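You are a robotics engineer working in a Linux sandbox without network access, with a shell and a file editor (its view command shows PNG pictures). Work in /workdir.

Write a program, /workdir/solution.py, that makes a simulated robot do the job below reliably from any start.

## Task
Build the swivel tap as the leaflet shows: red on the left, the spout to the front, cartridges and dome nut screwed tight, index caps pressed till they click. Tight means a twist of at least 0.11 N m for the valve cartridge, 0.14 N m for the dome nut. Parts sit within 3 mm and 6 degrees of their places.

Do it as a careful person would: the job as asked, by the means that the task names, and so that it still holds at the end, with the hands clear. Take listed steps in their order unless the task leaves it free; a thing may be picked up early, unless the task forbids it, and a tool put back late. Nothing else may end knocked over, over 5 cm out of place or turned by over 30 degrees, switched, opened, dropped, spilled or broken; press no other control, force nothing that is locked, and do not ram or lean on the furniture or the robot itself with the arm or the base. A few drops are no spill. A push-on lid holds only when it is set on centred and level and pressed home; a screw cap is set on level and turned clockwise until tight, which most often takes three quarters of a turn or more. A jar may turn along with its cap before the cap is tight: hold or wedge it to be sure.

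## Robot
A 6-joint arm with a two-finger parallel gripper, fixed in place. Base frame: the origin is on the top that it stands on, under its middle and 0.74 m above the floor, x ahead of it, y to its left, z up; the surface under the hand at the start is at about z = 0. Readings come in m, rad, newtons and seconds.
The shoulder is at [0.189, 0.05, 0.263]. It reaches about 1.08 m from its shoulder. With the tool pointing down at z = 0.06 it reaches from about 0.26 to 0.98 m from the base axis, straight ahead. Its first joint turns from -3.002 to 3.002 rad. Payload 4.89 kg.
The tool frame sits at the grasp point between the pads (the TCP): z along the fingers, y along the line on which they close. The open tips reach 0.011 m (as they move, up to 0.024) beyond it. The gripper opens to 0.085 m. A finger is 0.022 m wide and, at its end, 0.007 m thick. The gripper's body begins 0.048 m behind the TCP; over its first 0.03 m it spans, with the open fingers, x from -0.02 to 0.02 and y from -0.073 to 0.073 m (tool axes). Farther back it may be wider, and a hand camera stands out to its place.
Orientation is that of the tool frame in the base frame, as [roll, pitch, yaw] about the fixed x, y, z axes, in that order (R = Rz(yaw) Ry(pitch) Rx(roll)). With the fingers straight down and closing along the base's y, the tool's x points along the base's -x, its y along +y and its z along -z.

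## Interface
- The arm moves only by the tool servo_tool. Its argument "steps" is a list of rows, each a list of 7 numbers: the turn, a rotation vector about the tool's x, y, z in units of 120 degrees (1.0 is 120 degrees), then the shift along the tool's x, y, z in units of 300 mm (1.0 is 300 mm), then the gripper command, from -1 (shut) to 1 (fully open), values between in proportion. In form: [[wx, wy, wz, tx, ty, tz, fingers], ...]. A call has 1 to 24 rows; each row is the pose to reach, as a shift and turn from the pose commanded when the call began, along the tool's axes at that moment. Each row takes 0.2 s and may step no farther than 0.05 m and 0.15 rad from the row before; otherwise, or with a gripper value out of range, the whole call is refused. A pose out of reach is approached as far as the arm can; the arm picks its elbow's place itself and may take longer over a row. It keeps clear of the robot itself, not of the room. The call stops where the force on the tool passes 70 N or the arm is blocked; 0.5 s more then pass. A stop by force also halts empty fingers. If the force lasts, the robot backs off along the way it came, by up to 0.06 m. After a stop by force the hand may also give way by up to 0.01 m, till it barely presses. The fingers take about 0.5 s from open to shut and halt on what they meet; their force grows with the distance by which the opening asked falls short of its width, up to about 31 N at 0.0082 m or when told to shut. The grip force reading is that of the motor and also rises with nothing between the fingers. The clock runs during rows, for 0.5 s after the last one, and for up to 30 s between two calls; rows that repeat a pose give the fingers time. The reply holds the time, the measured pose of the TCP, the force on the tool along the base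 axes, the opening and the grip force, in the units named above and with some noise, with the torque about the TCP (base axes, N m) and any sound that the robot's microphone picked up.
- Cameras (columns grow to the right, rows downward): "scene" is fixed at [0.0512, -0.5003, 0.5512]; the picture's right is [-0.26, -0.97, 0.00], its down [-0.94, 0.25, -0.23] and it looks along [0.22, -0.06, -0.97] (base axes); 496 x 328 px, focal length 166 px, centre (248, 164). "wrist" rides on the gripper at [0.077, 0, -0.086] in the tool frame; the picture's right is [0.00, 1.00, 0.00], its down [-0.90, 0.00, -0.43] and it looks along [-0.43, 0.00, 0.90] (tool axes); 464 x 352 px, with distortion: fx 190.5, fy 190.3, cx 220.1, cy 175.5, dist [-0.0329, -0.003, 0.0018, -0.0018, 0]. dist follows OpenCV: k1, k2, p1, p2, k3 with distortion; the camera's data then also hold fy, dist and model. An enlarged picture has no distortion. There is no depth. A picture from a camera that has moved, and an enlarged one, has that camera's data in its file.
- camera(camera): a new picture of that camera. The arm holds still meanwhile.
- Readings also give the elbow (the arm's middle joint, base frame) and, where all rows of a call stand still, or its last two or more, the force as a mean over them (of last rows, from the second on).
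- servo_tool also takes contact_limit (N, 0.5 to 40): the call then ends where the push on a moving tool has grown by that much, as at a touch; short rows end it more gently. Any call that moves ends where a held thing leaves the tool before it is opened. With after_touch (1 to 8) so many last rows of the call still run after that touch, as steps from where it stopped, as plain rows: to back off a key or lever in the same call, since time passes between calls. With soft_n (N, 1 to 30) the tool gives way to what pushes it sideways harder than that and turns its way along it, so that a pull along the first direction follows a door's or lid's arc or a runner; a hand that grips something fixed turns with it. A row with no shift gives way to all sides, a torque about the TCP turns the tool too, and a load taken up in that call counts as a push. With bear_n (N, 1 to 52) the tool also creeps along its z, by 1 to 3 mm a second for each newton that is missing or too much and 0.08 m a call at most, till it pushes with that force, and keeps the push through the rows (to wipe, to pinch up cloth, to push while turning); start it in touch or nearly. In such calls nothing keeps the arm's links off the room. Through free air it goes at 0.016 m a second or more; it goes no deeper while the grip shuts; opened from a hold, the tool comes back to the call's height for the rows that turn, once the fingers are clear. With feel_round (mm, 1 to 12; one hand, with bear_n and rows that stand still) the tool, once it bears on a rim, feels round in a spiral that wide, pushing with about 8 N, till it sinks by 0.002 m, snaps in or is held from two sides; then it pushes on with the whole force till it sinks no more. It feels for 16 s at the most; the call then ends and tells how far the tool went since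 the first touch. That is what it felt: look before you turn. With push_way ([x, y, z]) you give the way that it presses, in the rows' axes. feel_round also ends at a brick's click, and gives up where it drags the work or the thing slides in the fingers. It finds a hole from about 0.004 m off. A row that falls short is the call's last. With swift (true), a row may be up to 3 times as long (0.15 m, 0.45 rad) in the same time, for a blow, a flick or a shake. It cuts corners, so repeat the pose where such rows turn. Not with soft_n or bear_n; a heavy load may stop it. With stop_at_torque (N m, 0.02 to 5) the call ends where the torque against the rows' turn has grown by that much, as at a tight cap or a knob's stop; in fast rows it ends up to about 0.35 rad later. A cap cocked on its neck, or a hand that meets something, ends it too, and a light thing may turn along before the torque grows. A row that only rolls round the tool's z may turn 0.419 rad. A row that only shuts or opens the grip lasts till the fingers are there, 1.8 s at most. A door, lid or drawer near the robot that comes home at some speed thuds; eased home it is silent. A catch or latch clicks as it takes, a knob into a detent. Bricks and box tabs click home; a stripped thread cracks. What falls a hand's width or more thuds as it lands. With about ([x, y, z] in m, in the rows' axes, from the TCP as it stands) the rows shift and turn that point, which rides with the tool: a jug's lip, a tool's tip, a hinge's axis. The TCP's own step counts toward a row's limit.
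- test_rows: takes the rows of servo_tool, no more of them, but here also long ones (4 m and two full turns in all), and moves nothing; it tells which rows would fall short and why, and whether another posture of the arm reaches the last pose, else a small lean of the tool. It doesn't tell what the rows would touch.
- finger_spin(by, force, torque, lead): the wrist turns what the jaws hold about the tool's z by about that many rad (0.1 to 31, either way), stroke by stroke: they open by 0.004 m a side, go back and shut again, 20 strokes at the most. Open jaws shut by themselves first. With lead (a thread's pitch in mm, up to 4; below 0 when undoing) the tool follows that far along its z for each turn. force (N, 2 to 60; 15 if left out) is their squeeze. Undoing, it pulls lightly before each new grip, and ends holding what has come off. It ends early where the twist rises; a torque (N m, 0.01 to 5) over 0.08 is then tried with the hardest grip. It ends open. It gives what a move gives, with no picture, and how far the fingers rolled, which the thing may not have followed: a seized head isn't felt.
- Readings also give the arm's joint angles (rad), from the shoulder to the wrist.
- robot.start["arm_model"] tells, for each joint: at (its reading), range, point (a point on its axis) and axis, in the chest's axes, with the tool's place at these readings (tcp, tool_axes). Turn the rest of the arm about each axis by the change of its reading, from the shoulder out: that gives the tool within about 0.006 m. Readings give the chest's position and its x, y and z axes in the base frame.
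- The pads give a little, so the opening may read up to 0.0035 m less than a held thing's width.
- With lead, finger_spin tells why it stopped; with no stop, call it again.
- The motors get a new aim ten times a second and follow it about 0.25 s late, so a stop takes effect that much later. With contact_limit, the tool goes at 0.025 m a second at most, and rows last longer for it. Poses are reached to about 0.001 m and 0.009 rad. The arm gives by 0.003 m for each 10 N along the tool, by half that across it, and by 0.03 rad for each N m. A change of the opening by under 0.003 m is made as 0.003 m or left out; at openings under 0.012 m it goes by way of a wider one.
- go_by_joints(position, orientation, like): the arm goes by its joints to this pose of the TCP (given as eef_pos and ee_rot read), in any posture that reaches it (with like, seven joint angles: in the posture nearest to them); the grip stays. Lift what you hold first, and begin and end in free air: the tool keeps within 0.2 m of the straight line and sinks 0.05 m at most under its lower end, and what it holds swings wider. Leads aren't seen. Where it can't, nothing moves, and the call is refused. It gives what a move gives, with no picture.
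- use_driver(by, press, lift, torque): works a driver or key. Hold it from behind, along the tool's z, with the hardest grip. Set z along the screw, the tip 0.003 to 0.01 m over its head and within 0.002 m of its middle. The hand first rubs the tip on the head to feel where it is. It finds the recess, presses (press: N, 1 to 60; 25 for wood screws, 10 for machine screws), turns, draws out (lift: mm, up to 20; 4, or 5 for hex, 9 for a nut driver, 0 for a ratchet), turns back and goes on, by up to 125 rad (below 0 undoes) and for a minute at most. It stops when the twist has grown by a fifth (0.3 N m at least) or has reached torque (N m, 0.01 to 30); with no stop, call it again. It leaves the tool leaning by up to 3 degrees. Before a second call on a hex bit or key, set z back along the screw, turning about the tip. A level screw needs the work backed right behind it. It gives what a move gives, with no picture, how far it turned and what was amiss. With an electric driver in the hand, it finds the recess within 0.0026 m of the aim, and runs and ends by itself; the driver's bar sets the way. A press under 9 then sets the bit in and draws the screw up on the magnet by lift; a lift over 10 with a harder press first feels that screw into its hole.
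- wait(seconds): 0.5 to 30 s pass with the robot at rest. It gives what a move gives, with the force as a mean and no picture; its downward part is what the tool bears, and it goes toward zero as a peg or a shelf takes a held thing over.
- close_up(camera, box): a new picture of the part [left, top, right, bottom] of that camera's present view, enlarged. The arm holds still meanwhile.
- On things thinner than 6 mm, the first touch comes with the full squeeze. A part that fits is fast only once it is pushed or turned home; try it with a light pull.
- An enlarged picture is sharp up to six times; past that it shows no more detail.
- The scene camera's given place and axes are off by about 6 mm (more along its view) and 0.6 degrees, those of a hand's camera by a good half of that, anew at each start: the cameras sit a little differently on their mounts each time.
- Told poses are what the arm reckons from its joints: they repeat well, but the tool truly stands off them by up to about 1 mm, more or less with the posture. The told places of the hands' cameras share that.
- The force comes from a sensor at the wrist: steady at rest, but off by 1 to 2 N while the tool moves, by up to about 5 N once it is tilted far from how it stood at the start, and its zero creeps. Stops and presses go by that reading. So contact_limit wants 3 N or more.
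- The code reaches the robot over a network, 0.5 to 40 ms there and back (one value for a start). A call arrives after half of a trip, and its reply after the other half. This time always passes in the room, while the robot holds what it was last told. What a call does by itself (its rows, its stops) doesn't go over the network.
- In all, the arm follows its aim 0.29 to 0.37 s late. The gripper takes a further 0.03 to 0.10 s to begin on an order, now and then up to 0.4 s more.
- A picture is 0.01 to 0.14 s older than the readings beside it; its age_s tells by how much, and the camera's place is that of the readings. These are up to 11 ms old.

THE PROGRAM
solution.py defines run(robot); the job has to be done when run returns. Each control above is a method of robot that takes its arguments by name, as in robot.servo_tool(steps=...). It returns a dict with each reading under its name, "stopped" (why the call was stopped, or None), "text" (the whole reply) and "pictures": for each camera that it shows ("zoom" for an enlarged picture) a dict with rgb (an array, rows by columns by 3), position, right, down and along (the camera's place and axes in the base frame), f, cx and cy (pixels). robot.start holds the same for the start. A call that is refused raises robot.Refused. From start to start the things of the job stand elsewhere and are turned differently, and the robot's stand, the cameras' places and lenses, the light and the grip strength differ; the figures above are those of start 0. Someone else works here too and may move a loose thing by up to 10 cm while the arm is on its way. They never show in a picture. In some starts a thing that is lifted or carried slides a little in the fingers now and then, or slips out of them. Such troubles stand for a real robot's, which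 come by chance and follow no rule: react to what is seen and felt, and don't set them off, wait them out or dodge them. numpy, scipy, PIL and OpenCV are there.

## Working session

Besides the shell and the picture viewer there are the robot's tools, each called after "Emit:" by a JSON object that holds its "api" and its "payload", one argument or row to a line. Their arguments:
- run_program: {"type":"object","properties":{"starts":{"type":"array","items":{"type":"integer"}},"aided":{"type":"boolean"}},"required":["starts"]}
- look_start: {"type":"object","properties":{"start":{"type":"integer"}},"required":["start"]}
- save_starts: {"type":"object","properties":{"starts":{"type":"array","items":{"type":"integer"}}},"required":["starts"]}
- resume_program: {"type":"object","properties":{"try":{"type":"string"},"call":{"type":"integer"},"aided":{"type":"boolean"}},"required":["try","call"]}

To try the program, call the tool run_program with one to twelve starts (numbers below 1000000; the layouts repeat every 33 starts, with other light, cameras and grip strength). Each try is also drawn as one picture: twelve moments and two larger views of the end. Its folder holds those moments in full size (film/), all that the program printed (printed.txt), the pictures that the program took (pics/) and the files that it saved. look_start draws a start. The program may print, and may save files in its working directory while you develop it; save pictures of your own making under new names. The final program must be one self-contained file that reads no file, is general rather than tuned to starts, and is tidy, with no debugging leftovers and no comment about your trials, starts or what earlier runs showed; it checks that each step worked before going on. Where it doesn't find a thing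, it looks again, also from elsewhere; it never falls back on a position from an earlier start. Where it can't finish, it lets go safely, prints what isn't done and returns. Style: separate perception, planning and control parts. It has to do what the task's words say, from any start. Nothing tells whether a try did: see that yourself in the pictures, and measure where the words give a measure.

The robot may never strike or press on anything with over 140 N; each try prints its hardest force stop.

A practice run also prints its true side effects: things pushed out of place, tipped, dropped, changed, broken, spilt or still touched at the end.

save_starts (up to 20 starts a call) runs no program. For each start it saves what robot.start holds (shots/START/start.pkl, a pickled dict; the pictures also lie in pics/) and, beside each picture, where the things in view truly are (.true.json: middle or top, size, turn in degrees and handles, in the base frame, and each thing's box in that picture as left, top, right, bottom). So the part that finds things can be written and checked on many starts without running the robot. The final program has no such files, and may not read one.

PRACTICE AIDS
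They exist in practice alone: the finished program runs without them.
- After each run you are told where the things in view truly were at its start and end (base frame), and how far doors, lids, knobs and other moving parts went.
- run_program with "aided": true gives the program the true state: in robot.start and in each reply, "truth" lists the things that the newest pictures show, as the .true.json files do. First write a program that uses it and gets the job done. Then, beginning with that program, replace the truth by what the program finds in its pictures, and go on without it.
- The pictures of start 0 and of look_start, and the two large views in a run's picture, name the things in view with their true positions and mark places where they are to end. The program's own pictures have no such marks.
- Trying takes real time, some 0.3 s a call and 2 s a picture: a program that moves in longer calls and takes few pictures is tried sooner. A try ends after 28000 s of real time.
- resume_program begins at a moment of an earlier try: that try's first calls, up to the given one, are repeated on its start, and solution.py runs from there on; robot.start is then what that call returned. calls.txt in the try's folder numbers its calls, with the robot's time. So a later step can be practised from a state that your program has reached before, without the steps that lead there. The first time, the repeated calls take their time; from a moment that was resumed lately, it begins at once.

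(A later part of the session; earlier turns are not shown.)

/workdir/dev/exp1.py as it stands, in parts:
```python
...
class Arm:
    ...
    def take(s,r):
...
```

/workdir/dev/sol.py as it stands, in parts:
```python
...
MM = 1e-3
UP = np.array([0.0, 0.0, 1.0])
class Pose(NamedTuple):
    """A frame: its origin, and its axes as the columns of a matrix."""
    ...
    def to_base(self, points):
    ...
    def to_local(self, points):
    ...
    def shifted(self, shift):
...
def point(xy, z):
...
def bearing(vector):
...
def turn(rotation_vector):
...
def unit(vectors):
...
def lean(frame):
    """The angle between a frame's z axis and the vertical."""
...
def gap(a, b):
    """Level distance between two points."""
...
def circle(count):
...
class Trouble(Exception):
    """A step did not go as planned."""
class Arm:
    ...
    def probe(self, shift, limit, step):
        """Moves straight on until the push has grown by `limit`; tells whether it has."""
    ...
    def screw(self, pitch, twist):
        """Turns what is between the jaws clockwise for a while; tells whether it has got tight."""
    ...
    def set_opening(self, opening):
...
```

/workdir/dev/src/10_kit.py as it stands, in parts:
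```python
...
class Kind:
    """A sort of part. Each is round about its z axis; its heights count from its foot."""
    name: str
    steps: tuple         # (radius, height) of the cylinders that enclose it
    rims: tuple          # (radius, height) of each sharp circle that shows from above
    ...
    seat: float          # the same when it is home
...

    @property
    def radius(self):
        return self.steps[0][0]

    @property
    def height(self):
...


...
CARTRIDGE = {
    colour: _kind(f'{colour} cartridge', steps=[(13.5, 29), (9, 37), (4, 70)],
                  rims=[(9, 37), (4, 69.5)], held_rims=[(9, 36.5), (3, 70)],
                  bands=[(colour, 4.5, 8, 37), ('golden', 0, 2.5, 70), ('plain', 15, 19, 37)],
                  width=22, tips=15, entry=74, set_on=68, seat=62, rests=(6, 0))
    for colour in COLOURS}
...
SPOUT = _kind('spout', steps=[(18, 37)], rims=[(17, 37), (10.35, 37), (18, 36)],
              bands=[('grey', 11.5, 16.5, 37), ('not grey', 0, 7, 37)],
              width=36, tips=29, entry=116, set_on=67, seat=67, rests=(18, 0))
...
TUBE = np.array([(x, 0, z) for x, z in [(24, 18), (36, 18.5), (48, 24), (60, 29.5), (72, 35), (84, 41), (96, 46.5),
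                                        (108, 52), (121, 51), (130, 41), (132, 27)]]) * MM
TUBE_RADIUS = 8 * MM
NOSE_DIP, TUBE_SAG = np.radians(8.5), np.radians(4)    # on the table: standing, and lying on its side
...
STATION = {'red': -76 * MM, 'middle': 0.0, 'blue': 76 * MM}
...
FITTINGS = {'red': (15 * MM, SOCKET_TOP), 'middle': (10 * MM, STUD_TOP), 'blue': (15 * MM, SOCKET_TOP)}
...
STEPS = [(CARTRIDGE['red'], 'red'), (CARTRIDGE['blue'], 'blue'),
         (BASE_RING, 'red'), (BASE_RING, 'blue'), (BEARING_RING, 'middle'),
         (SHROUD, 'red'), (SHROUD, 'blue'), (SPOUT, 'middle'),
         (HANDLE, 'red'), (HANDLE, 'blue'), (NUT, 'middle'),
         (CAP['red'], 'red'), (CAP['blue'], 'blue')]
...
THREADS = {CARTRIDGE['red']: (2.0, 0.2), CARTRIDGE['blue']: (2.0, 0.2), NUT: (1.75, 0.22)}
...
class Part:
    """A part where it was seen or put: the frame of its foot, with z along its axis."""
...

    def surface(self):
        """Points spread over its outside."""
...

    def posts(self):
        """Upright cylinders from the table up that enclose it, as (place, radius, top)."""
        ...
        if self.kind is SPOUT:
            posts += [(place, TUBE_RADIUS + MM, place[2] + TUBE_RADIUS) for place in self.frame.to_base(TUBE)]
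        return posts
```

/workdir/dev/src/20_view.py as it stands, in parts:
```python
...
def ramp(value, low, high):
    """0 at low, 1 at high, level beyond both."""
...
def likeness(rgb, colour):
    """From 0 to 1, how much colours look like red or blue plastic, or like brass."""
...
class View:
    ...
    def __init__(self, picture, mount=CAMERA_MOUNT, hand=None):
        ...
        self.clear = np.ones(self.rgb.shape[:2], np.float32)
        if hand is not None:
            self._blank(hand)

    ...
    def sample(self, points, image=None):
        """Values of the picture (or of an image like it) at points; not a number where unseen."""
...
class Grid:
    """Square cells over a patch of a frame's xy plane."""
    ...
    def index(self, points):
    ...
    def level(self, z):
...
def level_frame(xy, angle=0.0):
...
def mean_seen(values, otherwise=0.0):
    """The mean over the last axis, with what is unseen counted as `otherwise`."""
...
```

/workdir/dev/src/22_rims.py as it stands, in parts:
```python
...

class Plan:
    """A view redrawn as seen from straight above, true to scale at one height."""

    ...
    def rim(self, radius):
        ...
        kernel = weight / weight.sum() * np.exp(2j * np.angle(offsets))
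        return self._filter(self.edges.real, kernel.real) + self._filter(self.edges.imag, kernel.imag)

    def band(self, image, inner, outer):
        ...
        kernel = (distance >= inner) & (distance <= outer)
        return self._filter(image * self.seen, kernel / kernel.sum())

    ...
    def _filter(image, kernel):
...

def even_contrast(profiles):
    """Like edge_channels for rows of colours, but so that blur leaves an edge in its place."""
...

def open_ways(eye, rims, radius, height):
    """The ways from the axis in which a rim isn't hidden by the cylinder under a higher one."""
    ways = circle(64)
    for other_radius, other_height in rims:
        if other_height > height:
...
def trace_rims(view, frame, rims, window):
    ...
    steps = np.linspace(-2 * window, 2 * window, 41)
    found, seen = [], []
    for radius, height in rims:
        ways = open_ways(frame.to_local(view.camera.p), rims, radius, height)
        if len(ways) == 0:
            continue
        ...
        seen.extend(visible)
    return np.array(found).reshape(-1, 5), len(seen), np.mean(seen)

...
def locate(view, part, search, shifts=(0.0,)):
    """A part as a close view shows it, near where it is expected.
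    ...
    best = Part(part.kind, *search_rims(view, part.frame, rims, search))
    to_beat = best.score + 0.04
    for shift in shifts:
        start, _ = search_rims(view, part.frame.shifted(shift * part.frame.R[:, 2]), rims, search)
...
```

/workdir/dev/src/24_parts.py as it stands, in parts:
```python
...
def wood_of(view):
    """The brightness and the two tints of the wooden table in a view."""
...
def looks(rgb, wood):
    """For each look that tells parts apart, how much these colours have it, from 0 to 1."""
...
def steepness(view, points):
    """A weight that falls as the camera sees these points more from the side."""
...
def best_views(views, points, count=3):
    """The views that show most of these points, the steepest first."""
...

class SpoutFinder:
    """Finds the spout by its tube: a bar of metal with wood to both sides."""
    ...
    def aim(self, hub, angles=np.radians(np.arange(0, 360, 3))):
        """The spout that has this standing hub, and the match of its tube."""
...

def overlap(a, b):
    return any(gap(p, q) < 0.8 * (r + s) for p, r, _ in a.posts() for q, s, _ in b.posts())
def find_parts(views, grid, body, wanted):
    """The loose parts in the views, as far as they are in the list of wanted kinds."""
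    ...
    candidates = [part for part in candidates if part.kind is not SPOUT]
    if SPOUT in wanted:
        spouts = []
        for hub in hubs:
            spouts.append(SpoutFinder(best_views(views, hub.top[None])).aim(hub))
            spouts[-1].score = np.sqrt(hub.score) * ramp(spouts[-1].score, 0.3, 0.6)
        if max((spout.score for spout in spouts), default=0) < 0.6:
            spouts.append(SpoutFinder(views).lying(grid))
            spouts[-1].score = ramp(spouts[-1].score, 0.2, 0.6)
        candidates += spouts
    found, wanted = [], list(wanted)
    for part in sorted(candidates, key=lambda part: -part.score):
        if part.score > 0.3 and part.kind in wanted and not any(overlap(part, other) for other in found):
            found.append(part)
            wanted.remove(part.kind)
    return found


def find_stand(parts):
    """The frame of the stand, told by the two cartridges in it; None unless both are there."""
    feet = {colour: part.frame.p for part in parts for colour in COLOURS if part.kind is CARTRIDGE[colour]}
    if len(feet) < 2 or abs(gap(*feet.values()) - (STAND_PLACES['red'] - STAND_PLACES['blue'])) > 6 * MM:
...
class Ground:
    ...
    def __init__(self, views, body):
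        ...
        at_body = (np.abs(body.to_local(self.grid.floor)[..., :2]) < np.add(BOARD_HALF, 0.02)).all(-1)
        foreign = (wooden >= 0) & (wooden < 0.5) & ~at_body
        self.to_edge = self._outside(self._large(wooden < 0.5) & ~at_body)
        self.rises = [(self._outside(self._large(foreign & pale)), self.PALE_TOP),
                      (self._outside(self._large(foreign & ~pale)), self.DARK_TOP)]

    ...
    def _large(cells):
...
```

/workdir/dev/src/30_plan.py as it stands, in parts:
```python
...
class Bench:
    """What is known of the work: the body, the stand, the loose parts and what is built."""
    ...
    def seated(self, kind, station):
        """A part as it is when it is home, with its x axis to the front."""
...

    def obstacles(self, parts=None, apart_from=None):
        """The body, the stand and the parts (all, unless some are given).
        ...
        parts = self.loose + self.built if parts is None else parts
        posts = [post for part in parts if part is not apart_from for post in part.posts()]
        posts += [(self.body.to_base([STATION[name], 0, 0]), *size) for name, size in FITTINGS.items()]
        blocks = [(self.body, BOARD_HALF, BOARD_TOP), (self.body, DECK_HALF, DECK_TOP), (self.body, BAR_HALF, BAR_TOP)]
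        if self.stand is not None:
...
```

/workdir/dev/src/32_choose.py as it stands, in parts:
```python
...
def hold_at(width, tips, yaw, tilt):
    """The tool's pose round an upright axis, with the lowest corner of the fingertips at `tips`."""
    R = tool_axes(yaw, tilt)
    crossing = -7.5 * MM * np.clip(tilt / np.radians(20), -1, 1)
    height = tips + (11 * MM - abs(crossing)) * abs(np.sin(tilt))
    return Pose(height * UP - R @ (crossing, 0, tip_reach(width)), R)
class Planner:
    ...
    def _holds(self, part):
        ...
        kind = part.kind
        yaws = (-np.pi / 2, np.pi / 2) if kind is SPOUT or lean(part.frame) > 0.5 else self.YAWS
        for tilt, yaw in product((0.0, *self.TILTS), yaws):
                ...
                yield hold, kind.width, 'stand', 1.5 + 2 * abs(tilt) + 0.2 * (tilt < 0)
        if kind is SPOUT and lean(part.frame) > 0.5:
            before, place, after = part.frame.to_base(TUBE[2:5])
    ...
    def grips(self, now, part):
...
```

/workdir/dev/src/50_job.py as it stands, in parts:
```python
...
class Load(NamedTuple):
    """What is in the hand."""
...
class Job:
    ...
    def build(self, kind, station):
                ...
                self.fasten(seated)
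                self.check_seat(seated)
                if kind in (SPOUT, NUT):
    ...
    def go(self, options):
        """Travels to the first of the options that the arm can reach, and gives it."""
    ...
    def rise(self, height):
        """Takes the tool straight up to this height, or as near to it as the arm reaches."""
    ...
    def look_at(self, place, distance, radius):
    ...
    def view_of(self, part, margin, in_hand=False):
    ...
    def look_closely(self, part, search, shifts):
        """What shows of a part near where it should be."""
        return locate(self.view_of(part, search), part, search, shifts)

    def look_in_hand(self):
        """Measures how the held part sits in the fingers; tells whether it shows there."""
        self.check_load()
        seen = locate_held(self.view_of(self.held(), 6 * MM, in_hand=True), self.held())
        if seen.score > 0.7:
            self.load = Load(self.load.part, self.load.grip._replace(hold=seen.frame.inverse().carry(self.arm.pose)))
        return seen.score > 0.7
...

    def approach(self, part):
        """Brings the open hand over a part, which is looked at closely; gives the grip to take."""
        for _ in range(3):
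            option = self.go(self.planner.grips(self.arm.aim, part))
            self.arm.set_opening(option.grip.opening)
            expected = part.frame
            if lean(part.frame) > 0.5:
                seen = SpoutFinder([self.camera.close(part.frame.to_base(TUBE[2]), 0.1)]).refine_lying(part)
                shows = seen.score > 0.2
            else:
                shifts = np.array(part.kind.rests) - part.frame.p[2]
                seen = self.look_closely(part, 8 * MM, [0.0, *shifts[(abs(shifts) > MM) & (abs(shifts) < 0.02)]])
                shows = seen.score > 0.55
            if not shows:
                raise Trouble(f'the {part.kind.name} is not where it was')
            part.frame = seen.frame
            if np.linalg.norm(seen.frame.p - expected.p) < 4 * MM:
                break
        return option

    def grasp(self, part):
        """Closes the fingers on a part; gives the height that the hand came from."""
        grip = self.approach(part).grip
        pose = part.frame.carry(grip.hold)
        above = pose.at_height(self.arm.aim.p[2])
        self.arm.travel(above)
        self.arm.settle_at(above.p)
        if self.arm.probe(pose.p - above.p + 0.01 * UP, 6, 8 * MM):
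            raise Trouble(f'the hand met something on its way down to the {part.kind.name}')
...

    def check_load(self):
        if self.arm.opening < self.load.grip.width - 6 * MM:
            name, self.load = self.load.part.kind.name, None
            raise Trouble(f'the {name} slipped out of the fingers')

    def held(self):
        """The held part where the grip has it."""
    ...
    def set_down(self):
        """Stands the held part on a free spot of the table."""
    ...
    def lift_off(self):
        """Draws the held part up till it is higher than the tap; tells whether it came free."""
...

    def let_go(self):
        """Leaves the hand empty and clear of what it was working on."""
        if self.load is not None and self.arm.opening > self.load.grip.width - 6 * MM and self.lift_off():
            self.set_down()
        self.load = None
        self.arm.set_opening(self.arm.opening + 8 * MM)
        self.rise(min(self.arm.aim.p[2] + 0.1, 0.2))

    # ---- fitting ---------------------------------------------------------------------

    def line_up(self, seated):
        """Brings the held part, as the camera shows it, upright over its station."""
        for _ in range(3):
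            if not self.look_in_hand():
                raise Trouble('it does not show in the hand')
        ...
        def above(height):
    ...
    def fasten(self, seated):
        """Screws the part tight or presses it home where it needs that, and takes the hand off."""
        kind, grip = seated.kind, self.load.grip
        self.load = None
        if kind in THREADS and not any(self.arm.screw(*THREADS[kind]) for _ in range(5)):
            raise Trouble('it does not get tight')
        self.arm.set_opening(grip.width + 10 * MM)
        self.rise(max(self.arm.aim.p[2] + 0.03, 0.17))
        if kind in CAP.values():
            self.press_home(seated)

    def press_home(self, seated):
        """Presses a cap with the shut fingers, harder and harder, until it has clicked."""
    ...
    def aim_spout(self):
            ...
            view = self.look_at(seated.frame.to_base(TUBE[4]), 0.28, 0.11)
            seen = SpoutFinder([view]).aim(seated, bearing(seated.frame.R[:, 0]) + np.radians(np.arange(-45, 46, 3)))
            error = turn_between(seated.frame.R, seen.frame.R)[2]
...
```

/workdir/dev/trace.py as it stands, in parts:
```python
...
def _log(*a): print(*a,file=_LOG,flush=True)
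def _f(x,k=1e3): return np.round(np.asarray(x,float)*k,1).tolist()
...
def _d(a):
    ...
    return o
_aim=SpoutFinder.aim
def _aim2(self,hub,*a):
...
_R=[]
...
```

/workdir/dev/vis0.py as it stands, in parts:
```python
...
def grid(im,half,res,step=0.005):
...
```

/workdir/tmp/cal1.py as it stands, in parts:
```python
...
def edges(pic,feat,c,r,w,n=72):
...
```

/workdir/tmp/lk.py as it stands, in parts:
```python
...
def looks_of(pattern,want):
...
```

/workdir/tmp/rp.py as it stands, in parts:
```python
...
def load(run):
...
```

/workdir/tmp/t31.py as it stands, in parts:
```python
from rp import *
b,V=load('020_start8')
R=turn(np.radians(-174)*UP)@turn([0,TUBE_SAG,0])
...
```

View /workdir/tmp/a.png

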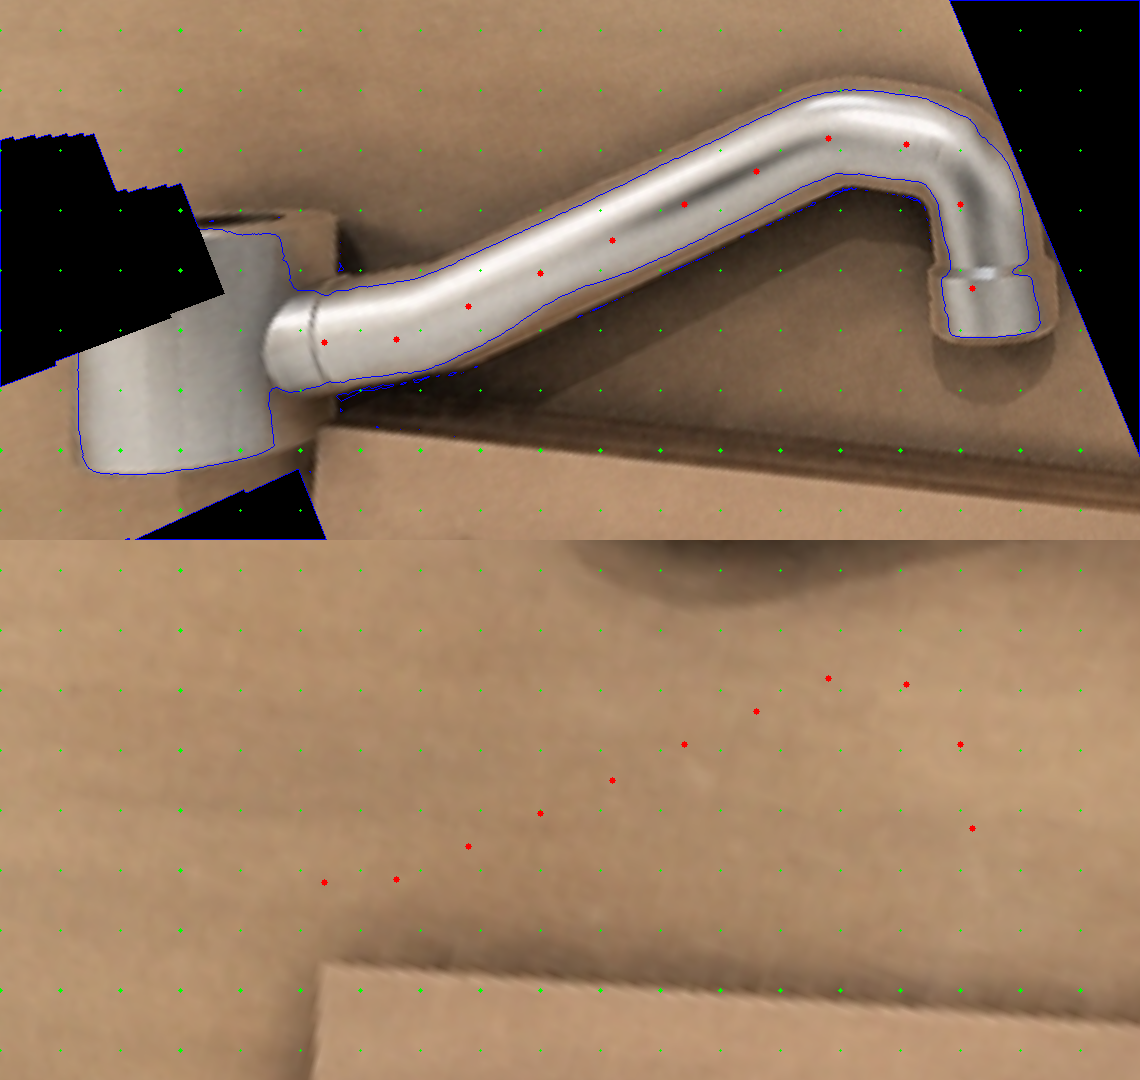

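```bash
cd /workdir/dev/src; grep -c "set_down" /workdir/runs/020_start0/log.txt; grep "grasp <" /workdir/runs/020_start0/log.txt | head -4 | awk '{$1=$1};1'; python3 - <<'E'
def sub(p,old,new):
    s=open(p).read(); assert s.count(old)==1,(p,old,s.count(old)); open(p,'w').write(s.replace(old,new))
def between(p,a,b,new):
    s=open(p).read(); i=s.index(a); j=s.index(b,i) if b else len(s); open(p,'w').write(s[:i]+new+s[j:])

p='10_kit.py'
sub(p,"of the cylinders that enclose it","up to which it is that thick, from the foot on")
sub(p,"return self.steps[0][0]","return max(radius for radius, _ in self.steps)")
sub(p,"steps=[(13.5, 29), (9, 37), (4, 70)]","steps=[(9, 12), (13.5, 29), (9, 37), (4, 70)]")
sub(p,"TUBE_RADIUS = 8 * MM","TUBE_RADIUS = 9.5 * MM")
sub(p,"posts += [(place, TUBE_RADIUS + MM, place[2]","posts += [(place, TUBE_RADIUS, place[2]")
sub(p,"""    def surface(self):""","""    @property
    def lies(self):
        return lean(self.frame) > 0.5

    def surface(self):""")

p='20_view.py'
sub(p,"""        if hand is not None:
            self._blank""","""        self.covers = []    # (radius, top) of what stands on the axis of the part that is looked at
        if hand is not None:
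            self._blank""")

p='22_rims.py'
sub(p,"""    found, seen = [], []
    for radius, height in rims:
        ways = open_ways(frame.to_local(view.camera.p), rims, radius, height)
""","""    covers = [*rims, *((radius, top - frame.p[2]) for radius, top in view.covers)]
    found, seen = [], []
    for radius, height in rims:
        ways = open_ways(frame.to_local(view.camera.p), covers, radius, height)
""")
sub(p,"def open_ways(eye, rims, radius, height):\n    \"\"\"The ways from the axis in which a rim isn't hidden by the cylinder under a higher one.\"\"\"",
      "def open_ways(eye, covers, radius, height):\n    \"\"\"The ways from the axis in which no higher cylinder (radius, height) hides a rim from the eye.\"\"\"")
sub(p,"for other_radius, other_height in rims:","for other_radius, other_height in covers:")
sub(p,"return np.array(found).reshape(-1, 5), len(seen), np.mean(seen)","return np.array(found).reshape(-1, 5), len(seen), np.mean(seen or [0])")
sub(p,"    to_beat = best.score + 0.04\n","    to_beat = max(best.score + 0.04, 0.65)\n")
sub(p,"""        return self._filter(self.edges.real, kernel.real) + self._filter(self.edges.imag, kernel.imag)""","""        return correlate(self.edges.real, kernel.real) + correlate(self.edges.imag, kernel.imag)""")
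between(p,"        return self._filter(image * self.seen","def even_contrast","""        return correlate(image * self.seen, kernel / kernel.sum())


""")
sub(p,"class Plan:","""def correlate(image, kernel):
    return cv2.filter2D(image.astype(np.float32), -1, kernel.astype(np.float32), borderType=cv2.BORDER_CONSTANT)


class Plan:""")

p='24_parts.py'
between(p,"class SpoutFinder","def overlap",'''def foreign(view):
    """An image of how much a view shows something other than wood."""
    return 1 - looks(view.rgb, wood_of(view))['wooden']


def find_tube(views, hub, angles=np.radians(np.arange(0, 360, 3))):
    """The spout that has this standing hub, scored by its tube: a bar of metal with wood to both sides."""
    images = [foreign(view) for view in views]

    def posed(angle, dip):
        R = turn(angle * UP) @ turn([0, dip, 0])
        return Pose(point(hub.top - SPOUT.height * R[:, 2], hub.frame.p[2] + SPOUT.radius * np.sin(dip)), R)

    def match(frame):
        line = frame.to_base(TUBE)
        total, weights = 0.0, 0.0
        for view, image in zip(views, images):
            across = unit(np.cross(np.gradient(line, axis=0), line - view.camera.p))
            inside, beside = (view.sample(line + np.multiply.outer(offsets, across) * MM, image).mean(0)
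                              for offsets in ((-4.5, 0, 4.5), (-15, -10.5, 10.5, 15)))
            cues = inside * (1 - beside)
            weight = ramp(np.isfinite(cues).mean(), 0.5, 1.0) * steepness(view, frame.p)
            total, weights = total + mean_seen(cues, 0.3) * weight, weights + weight
        return total / max(weights, 0.2)

    dips = (0.0, NOSE_DIP) if hub.frame.p[2] < 5 * MM else (0.0,)
    rough = max(angles, key=lambda angle: match(posed(angle, 0.0)))
    frame = max((posed(rough + step, dip) for step in np.radians(np.arange(-4, 4.1, 0.5)) for dip in dips), key=match)
    return Part(SPOUT, frame, match(frame))


def side_view_depth(kind, x, z):
    """How far points of a part's x-z plane lie inside its outline; below zero outside."""
    bottoms = [0.0] + [height for _, height in kind.steps]
    depths = [np.minimum(radius - np.abs(x), np.minimum(z, top - z) if top == kind.height else
                         np.minimum(z - bottom, top - z))
              for (radius, top), bottom in zip(kind.steps, bottoms)]
    if kind is SPOUT:
        line = np.concatenate([np.linspace(a, b, 3) for a, b in zip(TUBE, TUBE[1:])])
        depths += [TUBE_RADIUS - np.hypot(x - place[0], z - place[2]) for place in line]
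    return np.max(depths, 0)


def find_lying(views, grid, kind, taken=(), like=None):
    """A part as it lies on its side somewhere on a grid, scored by its outline against the wood.

    It is not sought where the taken parts are. With `like`, it lies about as that frame does.
    """
    places = grid.level(0.9 * kind.radius)
    shown = np.array([view.sample(places, foreign(view)) for view in views])
    weights = np.array([steepness(view, places) ** 4 for view in views]) * np.isfinite(shown)
    image = (np.nan_to_num(shown) * weights).sum(0) / np.maximum(weights.sum(0), 1e-6)
    free = np.ones(image.shape)
    for place, radius, _ in (post for part in taken for post in part.posts()):
        free[np.linalg.norm(places[..., :2] - place[:2], axis=-1) < radius] = 0

    reach = np.linalg.norm(Part(kind, level_frame((0, 0))).surface() - kind.height / 2 * UP, axis=1).max()
    offsets = Grid(level_frame((0, 0), bearing(grid.frame.R[:, 0])), np.full(2, reach + 8 * MM), grid.cell).floor
    sag = TUBE_SAG if kind is SPOUT else 0.0
    if like is None:
        poses = product(np.radians(np.arange(0, 360, 5)), (1, -1) if kind is SPOUT else (1,))
    else:
        poses = product(bearing(like.R[:, 0]) + np.radians(np.arange(-8, 8.1, 0.5)), [np.sign(like.R[2, 1])])
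    best = Part(kind, grid.frame, 0.0)
    for angle, side in poses:
        R = turn(angle * UP) @ turn([0, sag, 0]) @ turn([side * np.pi / 2, 0, 0])
        depth = side_view_depth(kind, offsets @ R[:, 0], offsets @ R[:, 2] + kind.height / 2)
        inside, beside = ramp(depth, 0, 4 * MM), ramp(depth, MM, -MM) * ramp(depth, -8 * MM, -4 * MM)
        match = correlate(image * free, inside / inside.sum()) * (1 - correlate(image, beside / beside.sum())) ** 2
        if match.max() > best.score:
            middle = point(places.reshape(-1, 3)[match.argmax()], kind.radius)
            best = Part(kind, Pose(middle - kind.height / 2 * R[:, 2], R), match.max())
    return best


''')
between(p,"    if SPOUT in wanted:\n","def find_stand",'''    for hub in hubs:
        spout = find_tube(best_views(views, hub.top[None]), hub)
        candidates.append(Part(SPOUT, spout.frame, np.sqrt(hub.score) * ramp(spout.score, 0.3, 0.6)))
    found, wanted = [], list(wanted)
    for part in sorted(candidates, key=lambda part: -part.score):
        least = 0.6 if part.kind is SPOUT else 0.3
        if part.score > least and part.kind in wanted and not any(overlap(part, other) for other in found):
            found.append(part)
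            wanted.remove(part.kind)
    for kind in wanted:
        if kind is SPOUT or kind in CARTRIDGE.values():
            part = find_lying(views, grid, kind, found)
            if part.score > 0.45 and (kind is SPOUT or shows_colour(views, part)):
                found.append(part)
    return found


''')
sub(p,"def overlap(a, b):",'''def shows_colour(views, cartridge):
    """Whether the collar of a lying cartridge has the colour that it should have."""
    colour, _, radius, height = cartridge.kind.bands[0]
    collar = cartridge.frame.to_base((height - 4 * MM) * UP) + radius * UP + circle(6) * 3 * MM
    return any(mean_seen(likeness(view.sample(collar), colour)) > 0.3 for view in views)


def overlap(a, b):''')
sub(p,"        foreign = (wooden >= 0)","        other = (wooden >= 0)")
sub(p,"self._large(foreign & pale)","self._large(other & pale)")
sub(p,"self._large(foreign & ~pale)","self._large(other & ~pale)")

p='30_plan.py'
sub(p,"    def obstacles(self",'''    def on_axis(self, place):
        """The fittings and built parts that stand at a place, as (radius, top)."""
        return [(radius, top) for foot, radius, top in self._posts(self.built) if gap(foot, place) < 6 * MM]

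    def _posts(self, parts):
        return ([post for part in parts for post in part.posts()]
                + [(self.body.to_base([STATION[name], 0, 0]), *size) for name, size in FITTINGS.items()])

    def obstacles(self''')
between(p,"        posts = [post for part in parts if part is not","        blocks = [(self.body","        posts = self._posts(part for part in parts if part is not apart_from)\n")

p='32_choose.py'
sub(p,"    crossing = -7.5 * MM * np.clip(tilt / np.radians(20), -1, 1)\n","    crossing = -np.sign(tilt) * np.interp(abs(tilt), np.radians([0, 20, 45]), [0, 7.5 * MM, 10 * MM])\n")
sub(p,"if kind is SPOUT or lean(part.frame) > 0.5 else","if kind is SPOUT or part.lies else")
sub(p,"if kind is SPOUT and lean(part.frame) > 0.5:","if kind is SPOUT and part.lies:")

p='50_job.py'
between(p,"    def approach(self","    def grasp(self",'''    def approach(self, part):
        """Brings the open hand over a part, which is looked at closely; gives the grip to take."""
        if part.lies:
            self.measure_lying(part)
        for _ in range(3):
            grip = self.go(self.planner.grips(self.arm.aim, part)).grip
            self.arm.set_opening(grip.opening)
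            if part.lies:
                break
            shifts = np.array(part.kind.rests) - part.frame.p[2]
            seen = self.look_closely(part, 8 * MM, [0.0, *shifts[(abs(shifts) > MM) & (abs(shifts) < 0.02)]])
            if seen.score < 0.55:
                raise Trouble(f'the {part.kind.name} is not where it was')
            moved, part.frame = np.linalg.norm(seen.frame.p - part.frame.p), seen.frame
            if moved < 4 * MM:
                break
        return grip

    def measure_lying(self, part):
        """Measures a part on its side from straight above, where its outline shows truly."""
        middle = part.frame.to_base(part.kind.height / 2 * UP)
        view = self.look_at(0.6 * middle + 0.4 * part.surface().mean(0), 0.3, 0.14)
        seen = find_lying([view], Grid(level_frame(middle), (0.17, 0.17), 0.6 * MM), part.kind, like=part.frame)
        if seen.score < 0.45:
            raise Trouble(f'the {part.kind.name} is not where it was')
        part.frame = seen.frame

''')
sub(p,"grip = self.approach(part).grip","grip = self.approach(part)")
sub(p,"""        return locate(self.view_of(part, search), part, search, shifts)
""","""        view = self.view_of(part, search)
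        view.covers = self.bench.on_axis(part.frame.p)
        return locate(view, part, search, shifts)
""")
between(p,"    def check_load(self","    def held(self",'''    def check_load(self):
        if self.arm.opening < self.load.grip.width - 6 * MM:
            raise Trouble(f'the {self.load.part.kind.name} has slipped in the fingers')

''')
sub(p,"""        self.check_load()
        if not self.arm.probe(option.target.p - option.above.p + 0.015 * UP, 5, 8 * MM):
            self.arm.probe(-0.019 * UP, 4, 2 * MM)
""","""        if not self.arm.probe(option.target.p - option.above.p + 0.02 * UP, 5, 8 * MM):
            self.arm.probe(-0.048 * UP, 4, 2 * MM)
""")
between(p,"    def let_go(self","    # ---- fitting",'''    def let_go(self):
        """Leaves the hand empty and clear of what it was working on."""
        if self.load is not None and self.arm.opening > 4 * MM:
            part, grip = self.load
            if self.arm.opening < grip.width - 6 * MM:    # it hangs by a thinner place, higher up
                slide = part.kind.height - part.kind.tips - 0.01
                self.load = Load(part, grip._replace(hold=grip.hold.shifted(slide * UP)))
            if self.lift_off():
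                self.set_down()
        self.load = None
        self.arm.set_opening(self.arm.opening + 8 * MM)
        self.rise(min(self.arm.aim.p[2] + 0.1, 0.2))

''')
sub(p,"""        kind, grip = seated.kind, self.load.grip
        self.load = None
        if kind in THREADS and not any(self.arm.screw(*THREADS[kind]) for _ in range(5)):
            raise Trouble('it does not get tight')
""","""        kind, grip = seated.kind, self.load.grip
        self.load = None
        if kind in THREADS:
            slide = grip.hold.p[2] - hold_at(grip.width, kind.tips, 0.0, 0.0).p[2]
            if slide > 3 * MM:
                self.arm.set_opening(grip.width + 10 * MM)
                self.arm.probe(-slide * UP, 6, 3 * MM)
            if not any(self.arm.screw(*THREADS[kind]) for _ in range(5)):
                raise Trouble('it does not get tight')
""")
sub(p,"seen = SpoutFinder([view]).aim(seated, bearing","seen = find_tube([view], seated, bearing")
between('../trace.py',"_aim=SpoutFinder.aim","_R=[]",'''_aim=find_tube
def find_tube(views,hub,*a):
    o=_aim(views,hub,*a)
    if a: _log('          spout',_d(o),[(u['yaw'],u['tilt']) for u in _R[0].truth if 'spout' in u['name']])
    return o
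_ly=find_lying
def find_lying(*a,**k):
    o=_ly(*a,**k); _log('          lying',_d(o),'centre',_f(o.frame.to_base([0.0615,0,0.0305] if o.kind is SPOUT else [0,0,o.kind.height/2])),[(u['centre'],u['yaw'],u['tilt']) for u in _R[0].truth if o.kind.name.split()[-1] in u['name']]); return o
''')
E
../build.sh trace.py; cd /workdir/tmp; cat > t32.py <<'E'
from lk import *
b,V=load('020_start8')
for lo,hi in ((0,60),(258,278),(300,322),(329,352),(356,378),(400,425)):
    vs=[V[n] for n in V if lo<=n<=hi and V[n].tag.endswith('survey') and V[n].zoomed]
    if not vs: continue
    t=time.time(); s=find_lying(vs,Grid(b,(0.62,0.33),1.5*MM),SPOUT); t=time.time()-t
    tr=[(u['centre'],u['yaw'],u['tilt']) for v in vs for u in v.truth if 'spout' in u['name']][-1]
    v=best_views(vs,s.frame.to_base(TUBE),1); t2=time.time()
    r=find_lying(v,Grid(level_frame(s.frame.p),(0.17,0.17),0.6*MM),SPOUT,like=s.frame); t2=time.time()-t2
    print(len(vs),round(s.score,2),s.frame.to_base([0.0615,0,0.0305]).round(4),round(r.score,2),r.frame.to_base([0.0615,0,0.0305]).round(4),np.degrees(bearing(r.frame.R[:,0])).round(1),tr,round(t,1),round(t2,1))
# false matches where nothing lies
for run in ('020_start0','020_start13','020_start19'):
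    b,V=load(run); vs=[V[n] for n in V if n<110 and V[n].tag=='survey' and V[n].zoomed]
    g=Grid(b,(0.62,0.33),1.5*MM); F=find_parts(vs,g,b,[k for k,_ in STEPS])
    print(run,len(F),[round(find_lying(vs,g,k,F).score,2) for k in (SPOUT,CARTRIDGE['red'])],[round(find_lying(vs,g,k,[p for p in F if p.kind is not k]).score,2) for k in (SPOUT,CARTRIDGE['red'])])
res={}
for run,n,v,e,s,b in looks_of('0[12][890]_*',lambda name,tag:'check_seat' in tag):
    B=Bench(b); st=min(STATION,key=lambda k:gap(b.to_base([STATION[k],0,0]),e.frame.p)); B.built=[B.seated(*x) for x in STEPS[:STEPS.index((e.kind,st))]]
    v.covers=B.on_axis(e.frame.p); o=locate(v,e,5*MM,(0,5*MM,10*MM))
    res.setdefault(e.kind.name.replace('red ','').replace('blue ',''),[]).append([o.score,np.linalg.norm(o.frame.p-e.frame.p)/MM,np.degrees(lean(o.frame))])
for k,o in res.items(): o=np.array(o); print(k,len(o),'score min/med',o[:,0].min().round(2),np.median(o[:,0]).round(2),'dist',np.sort(o[:,1])[-3:].round(1),'lean',np.sort(o[:,2])[-3:].round(1))
E
python3 t32.py
```

```text
3
grasp <red cartridge [12.0, -479.6, 6.0] lean 0.0 yaw 0.0 s 0.62>
grasp <red cartridge [217.3, -348.7, 0.0] lean 0.0 yaw 30.0 s 1.00>
grasp <blue cartridge [46.7, -523.1, 6.0] lean 0.0 yaw 0.0 s 0.41>
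grasp <base ring [389.4, -449.3, 0.0] lean 0.0 yaw 0.0 s 0.75>
1983 ../solution.py
6 0.82 [ 0.9756 -0.0367  0.0137] 0.84 [ 0.9749 -0.037   0.0137] -176.0 ([0.973, -0.037, 0.015], 39.0, 92) 4.9 3.7
6 0.77 [ 0.9741 -0.0367  0.0137] 0.78 [ 0.9739 -0.0371  0.0137] -176.5 ([0.973, -0.037, 0.015], 38.0, 92) 4.7 3.3
6 0.78 [ 0.8135 -0.146   0.0137] 0.81 [ 0.8139 -0.1446  0.0137] -172.5 ([0.812, -0.147, 0.015], 10.0, 90) 4.5 3.4
6 0.83 [ 0.8249 -0.1457  0.0137] 0.85 [ 0.8255 -0.1458  0.0137] -165.0 ([0.824, -0.147, 0.015], 18.0, 90) 4.9 3.5
6 0.81 [ 0.8411 -0.14    0.0137] 0.87 [ 0.8405 -0.1404  0.0137] -154.0 ([0.84, -0.143, 0.015], 29.0, 90) 4.7 3.4
6 0.78 [ 0.9103 -0.1086  0.0137] 0.85 [ 0.9113 -0.1069  0.0137] -7.5 ([0.913, -0.107, 0.015], 178.0, 90) 4.7 3.4
020_start0 13 [np.float32(0.3), np.float32(0.35)] [np.float32(0.47), np.float32(0.6)]
020_start13 13 [np.float32(0.35), np.float32(0.45)] [np.float32(0.56), np.float32(0.65)]
020_start19 13 [np.float32(0.47), np.float32(0.53)] [np.float32(0.51), np.float32(0.6)]
cartridge 34 score min/med 0.91 0.95 dist [0.6 0.6 0.8] lean [0. 0. 0.]
base ring 34 score min/med 0.87 0.95 dist [0.8 0.8 0.9] lean [0. 0. 0.]
bearing ring 20 score min/med 0.6 0.82 dist [2.3 3.9 5.7] lean [8.7 8.8 8.8]
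shroud 28 score min/med 0.89 0.94 dist [0.9 1.  1.1] lean [0. 0. 0.]
spout 12 score min/med 0.81 0.88 dist [0.9 0.9 1. ] lean [0. 0. 0.]
handle 24 score min/med 0.71 0.85 dist [0.7 0.7 0.8] lean [0. 0. 0.]
dome nut 12 score min/med 0.87 0.91 dist [0.9 1.  1. ] lean [0. 0. 0.]
cap 24 score min/med 0.65 0.71 dist [ 7.6 22.6 22.7] lean [4.5 7.5 8.6]
```

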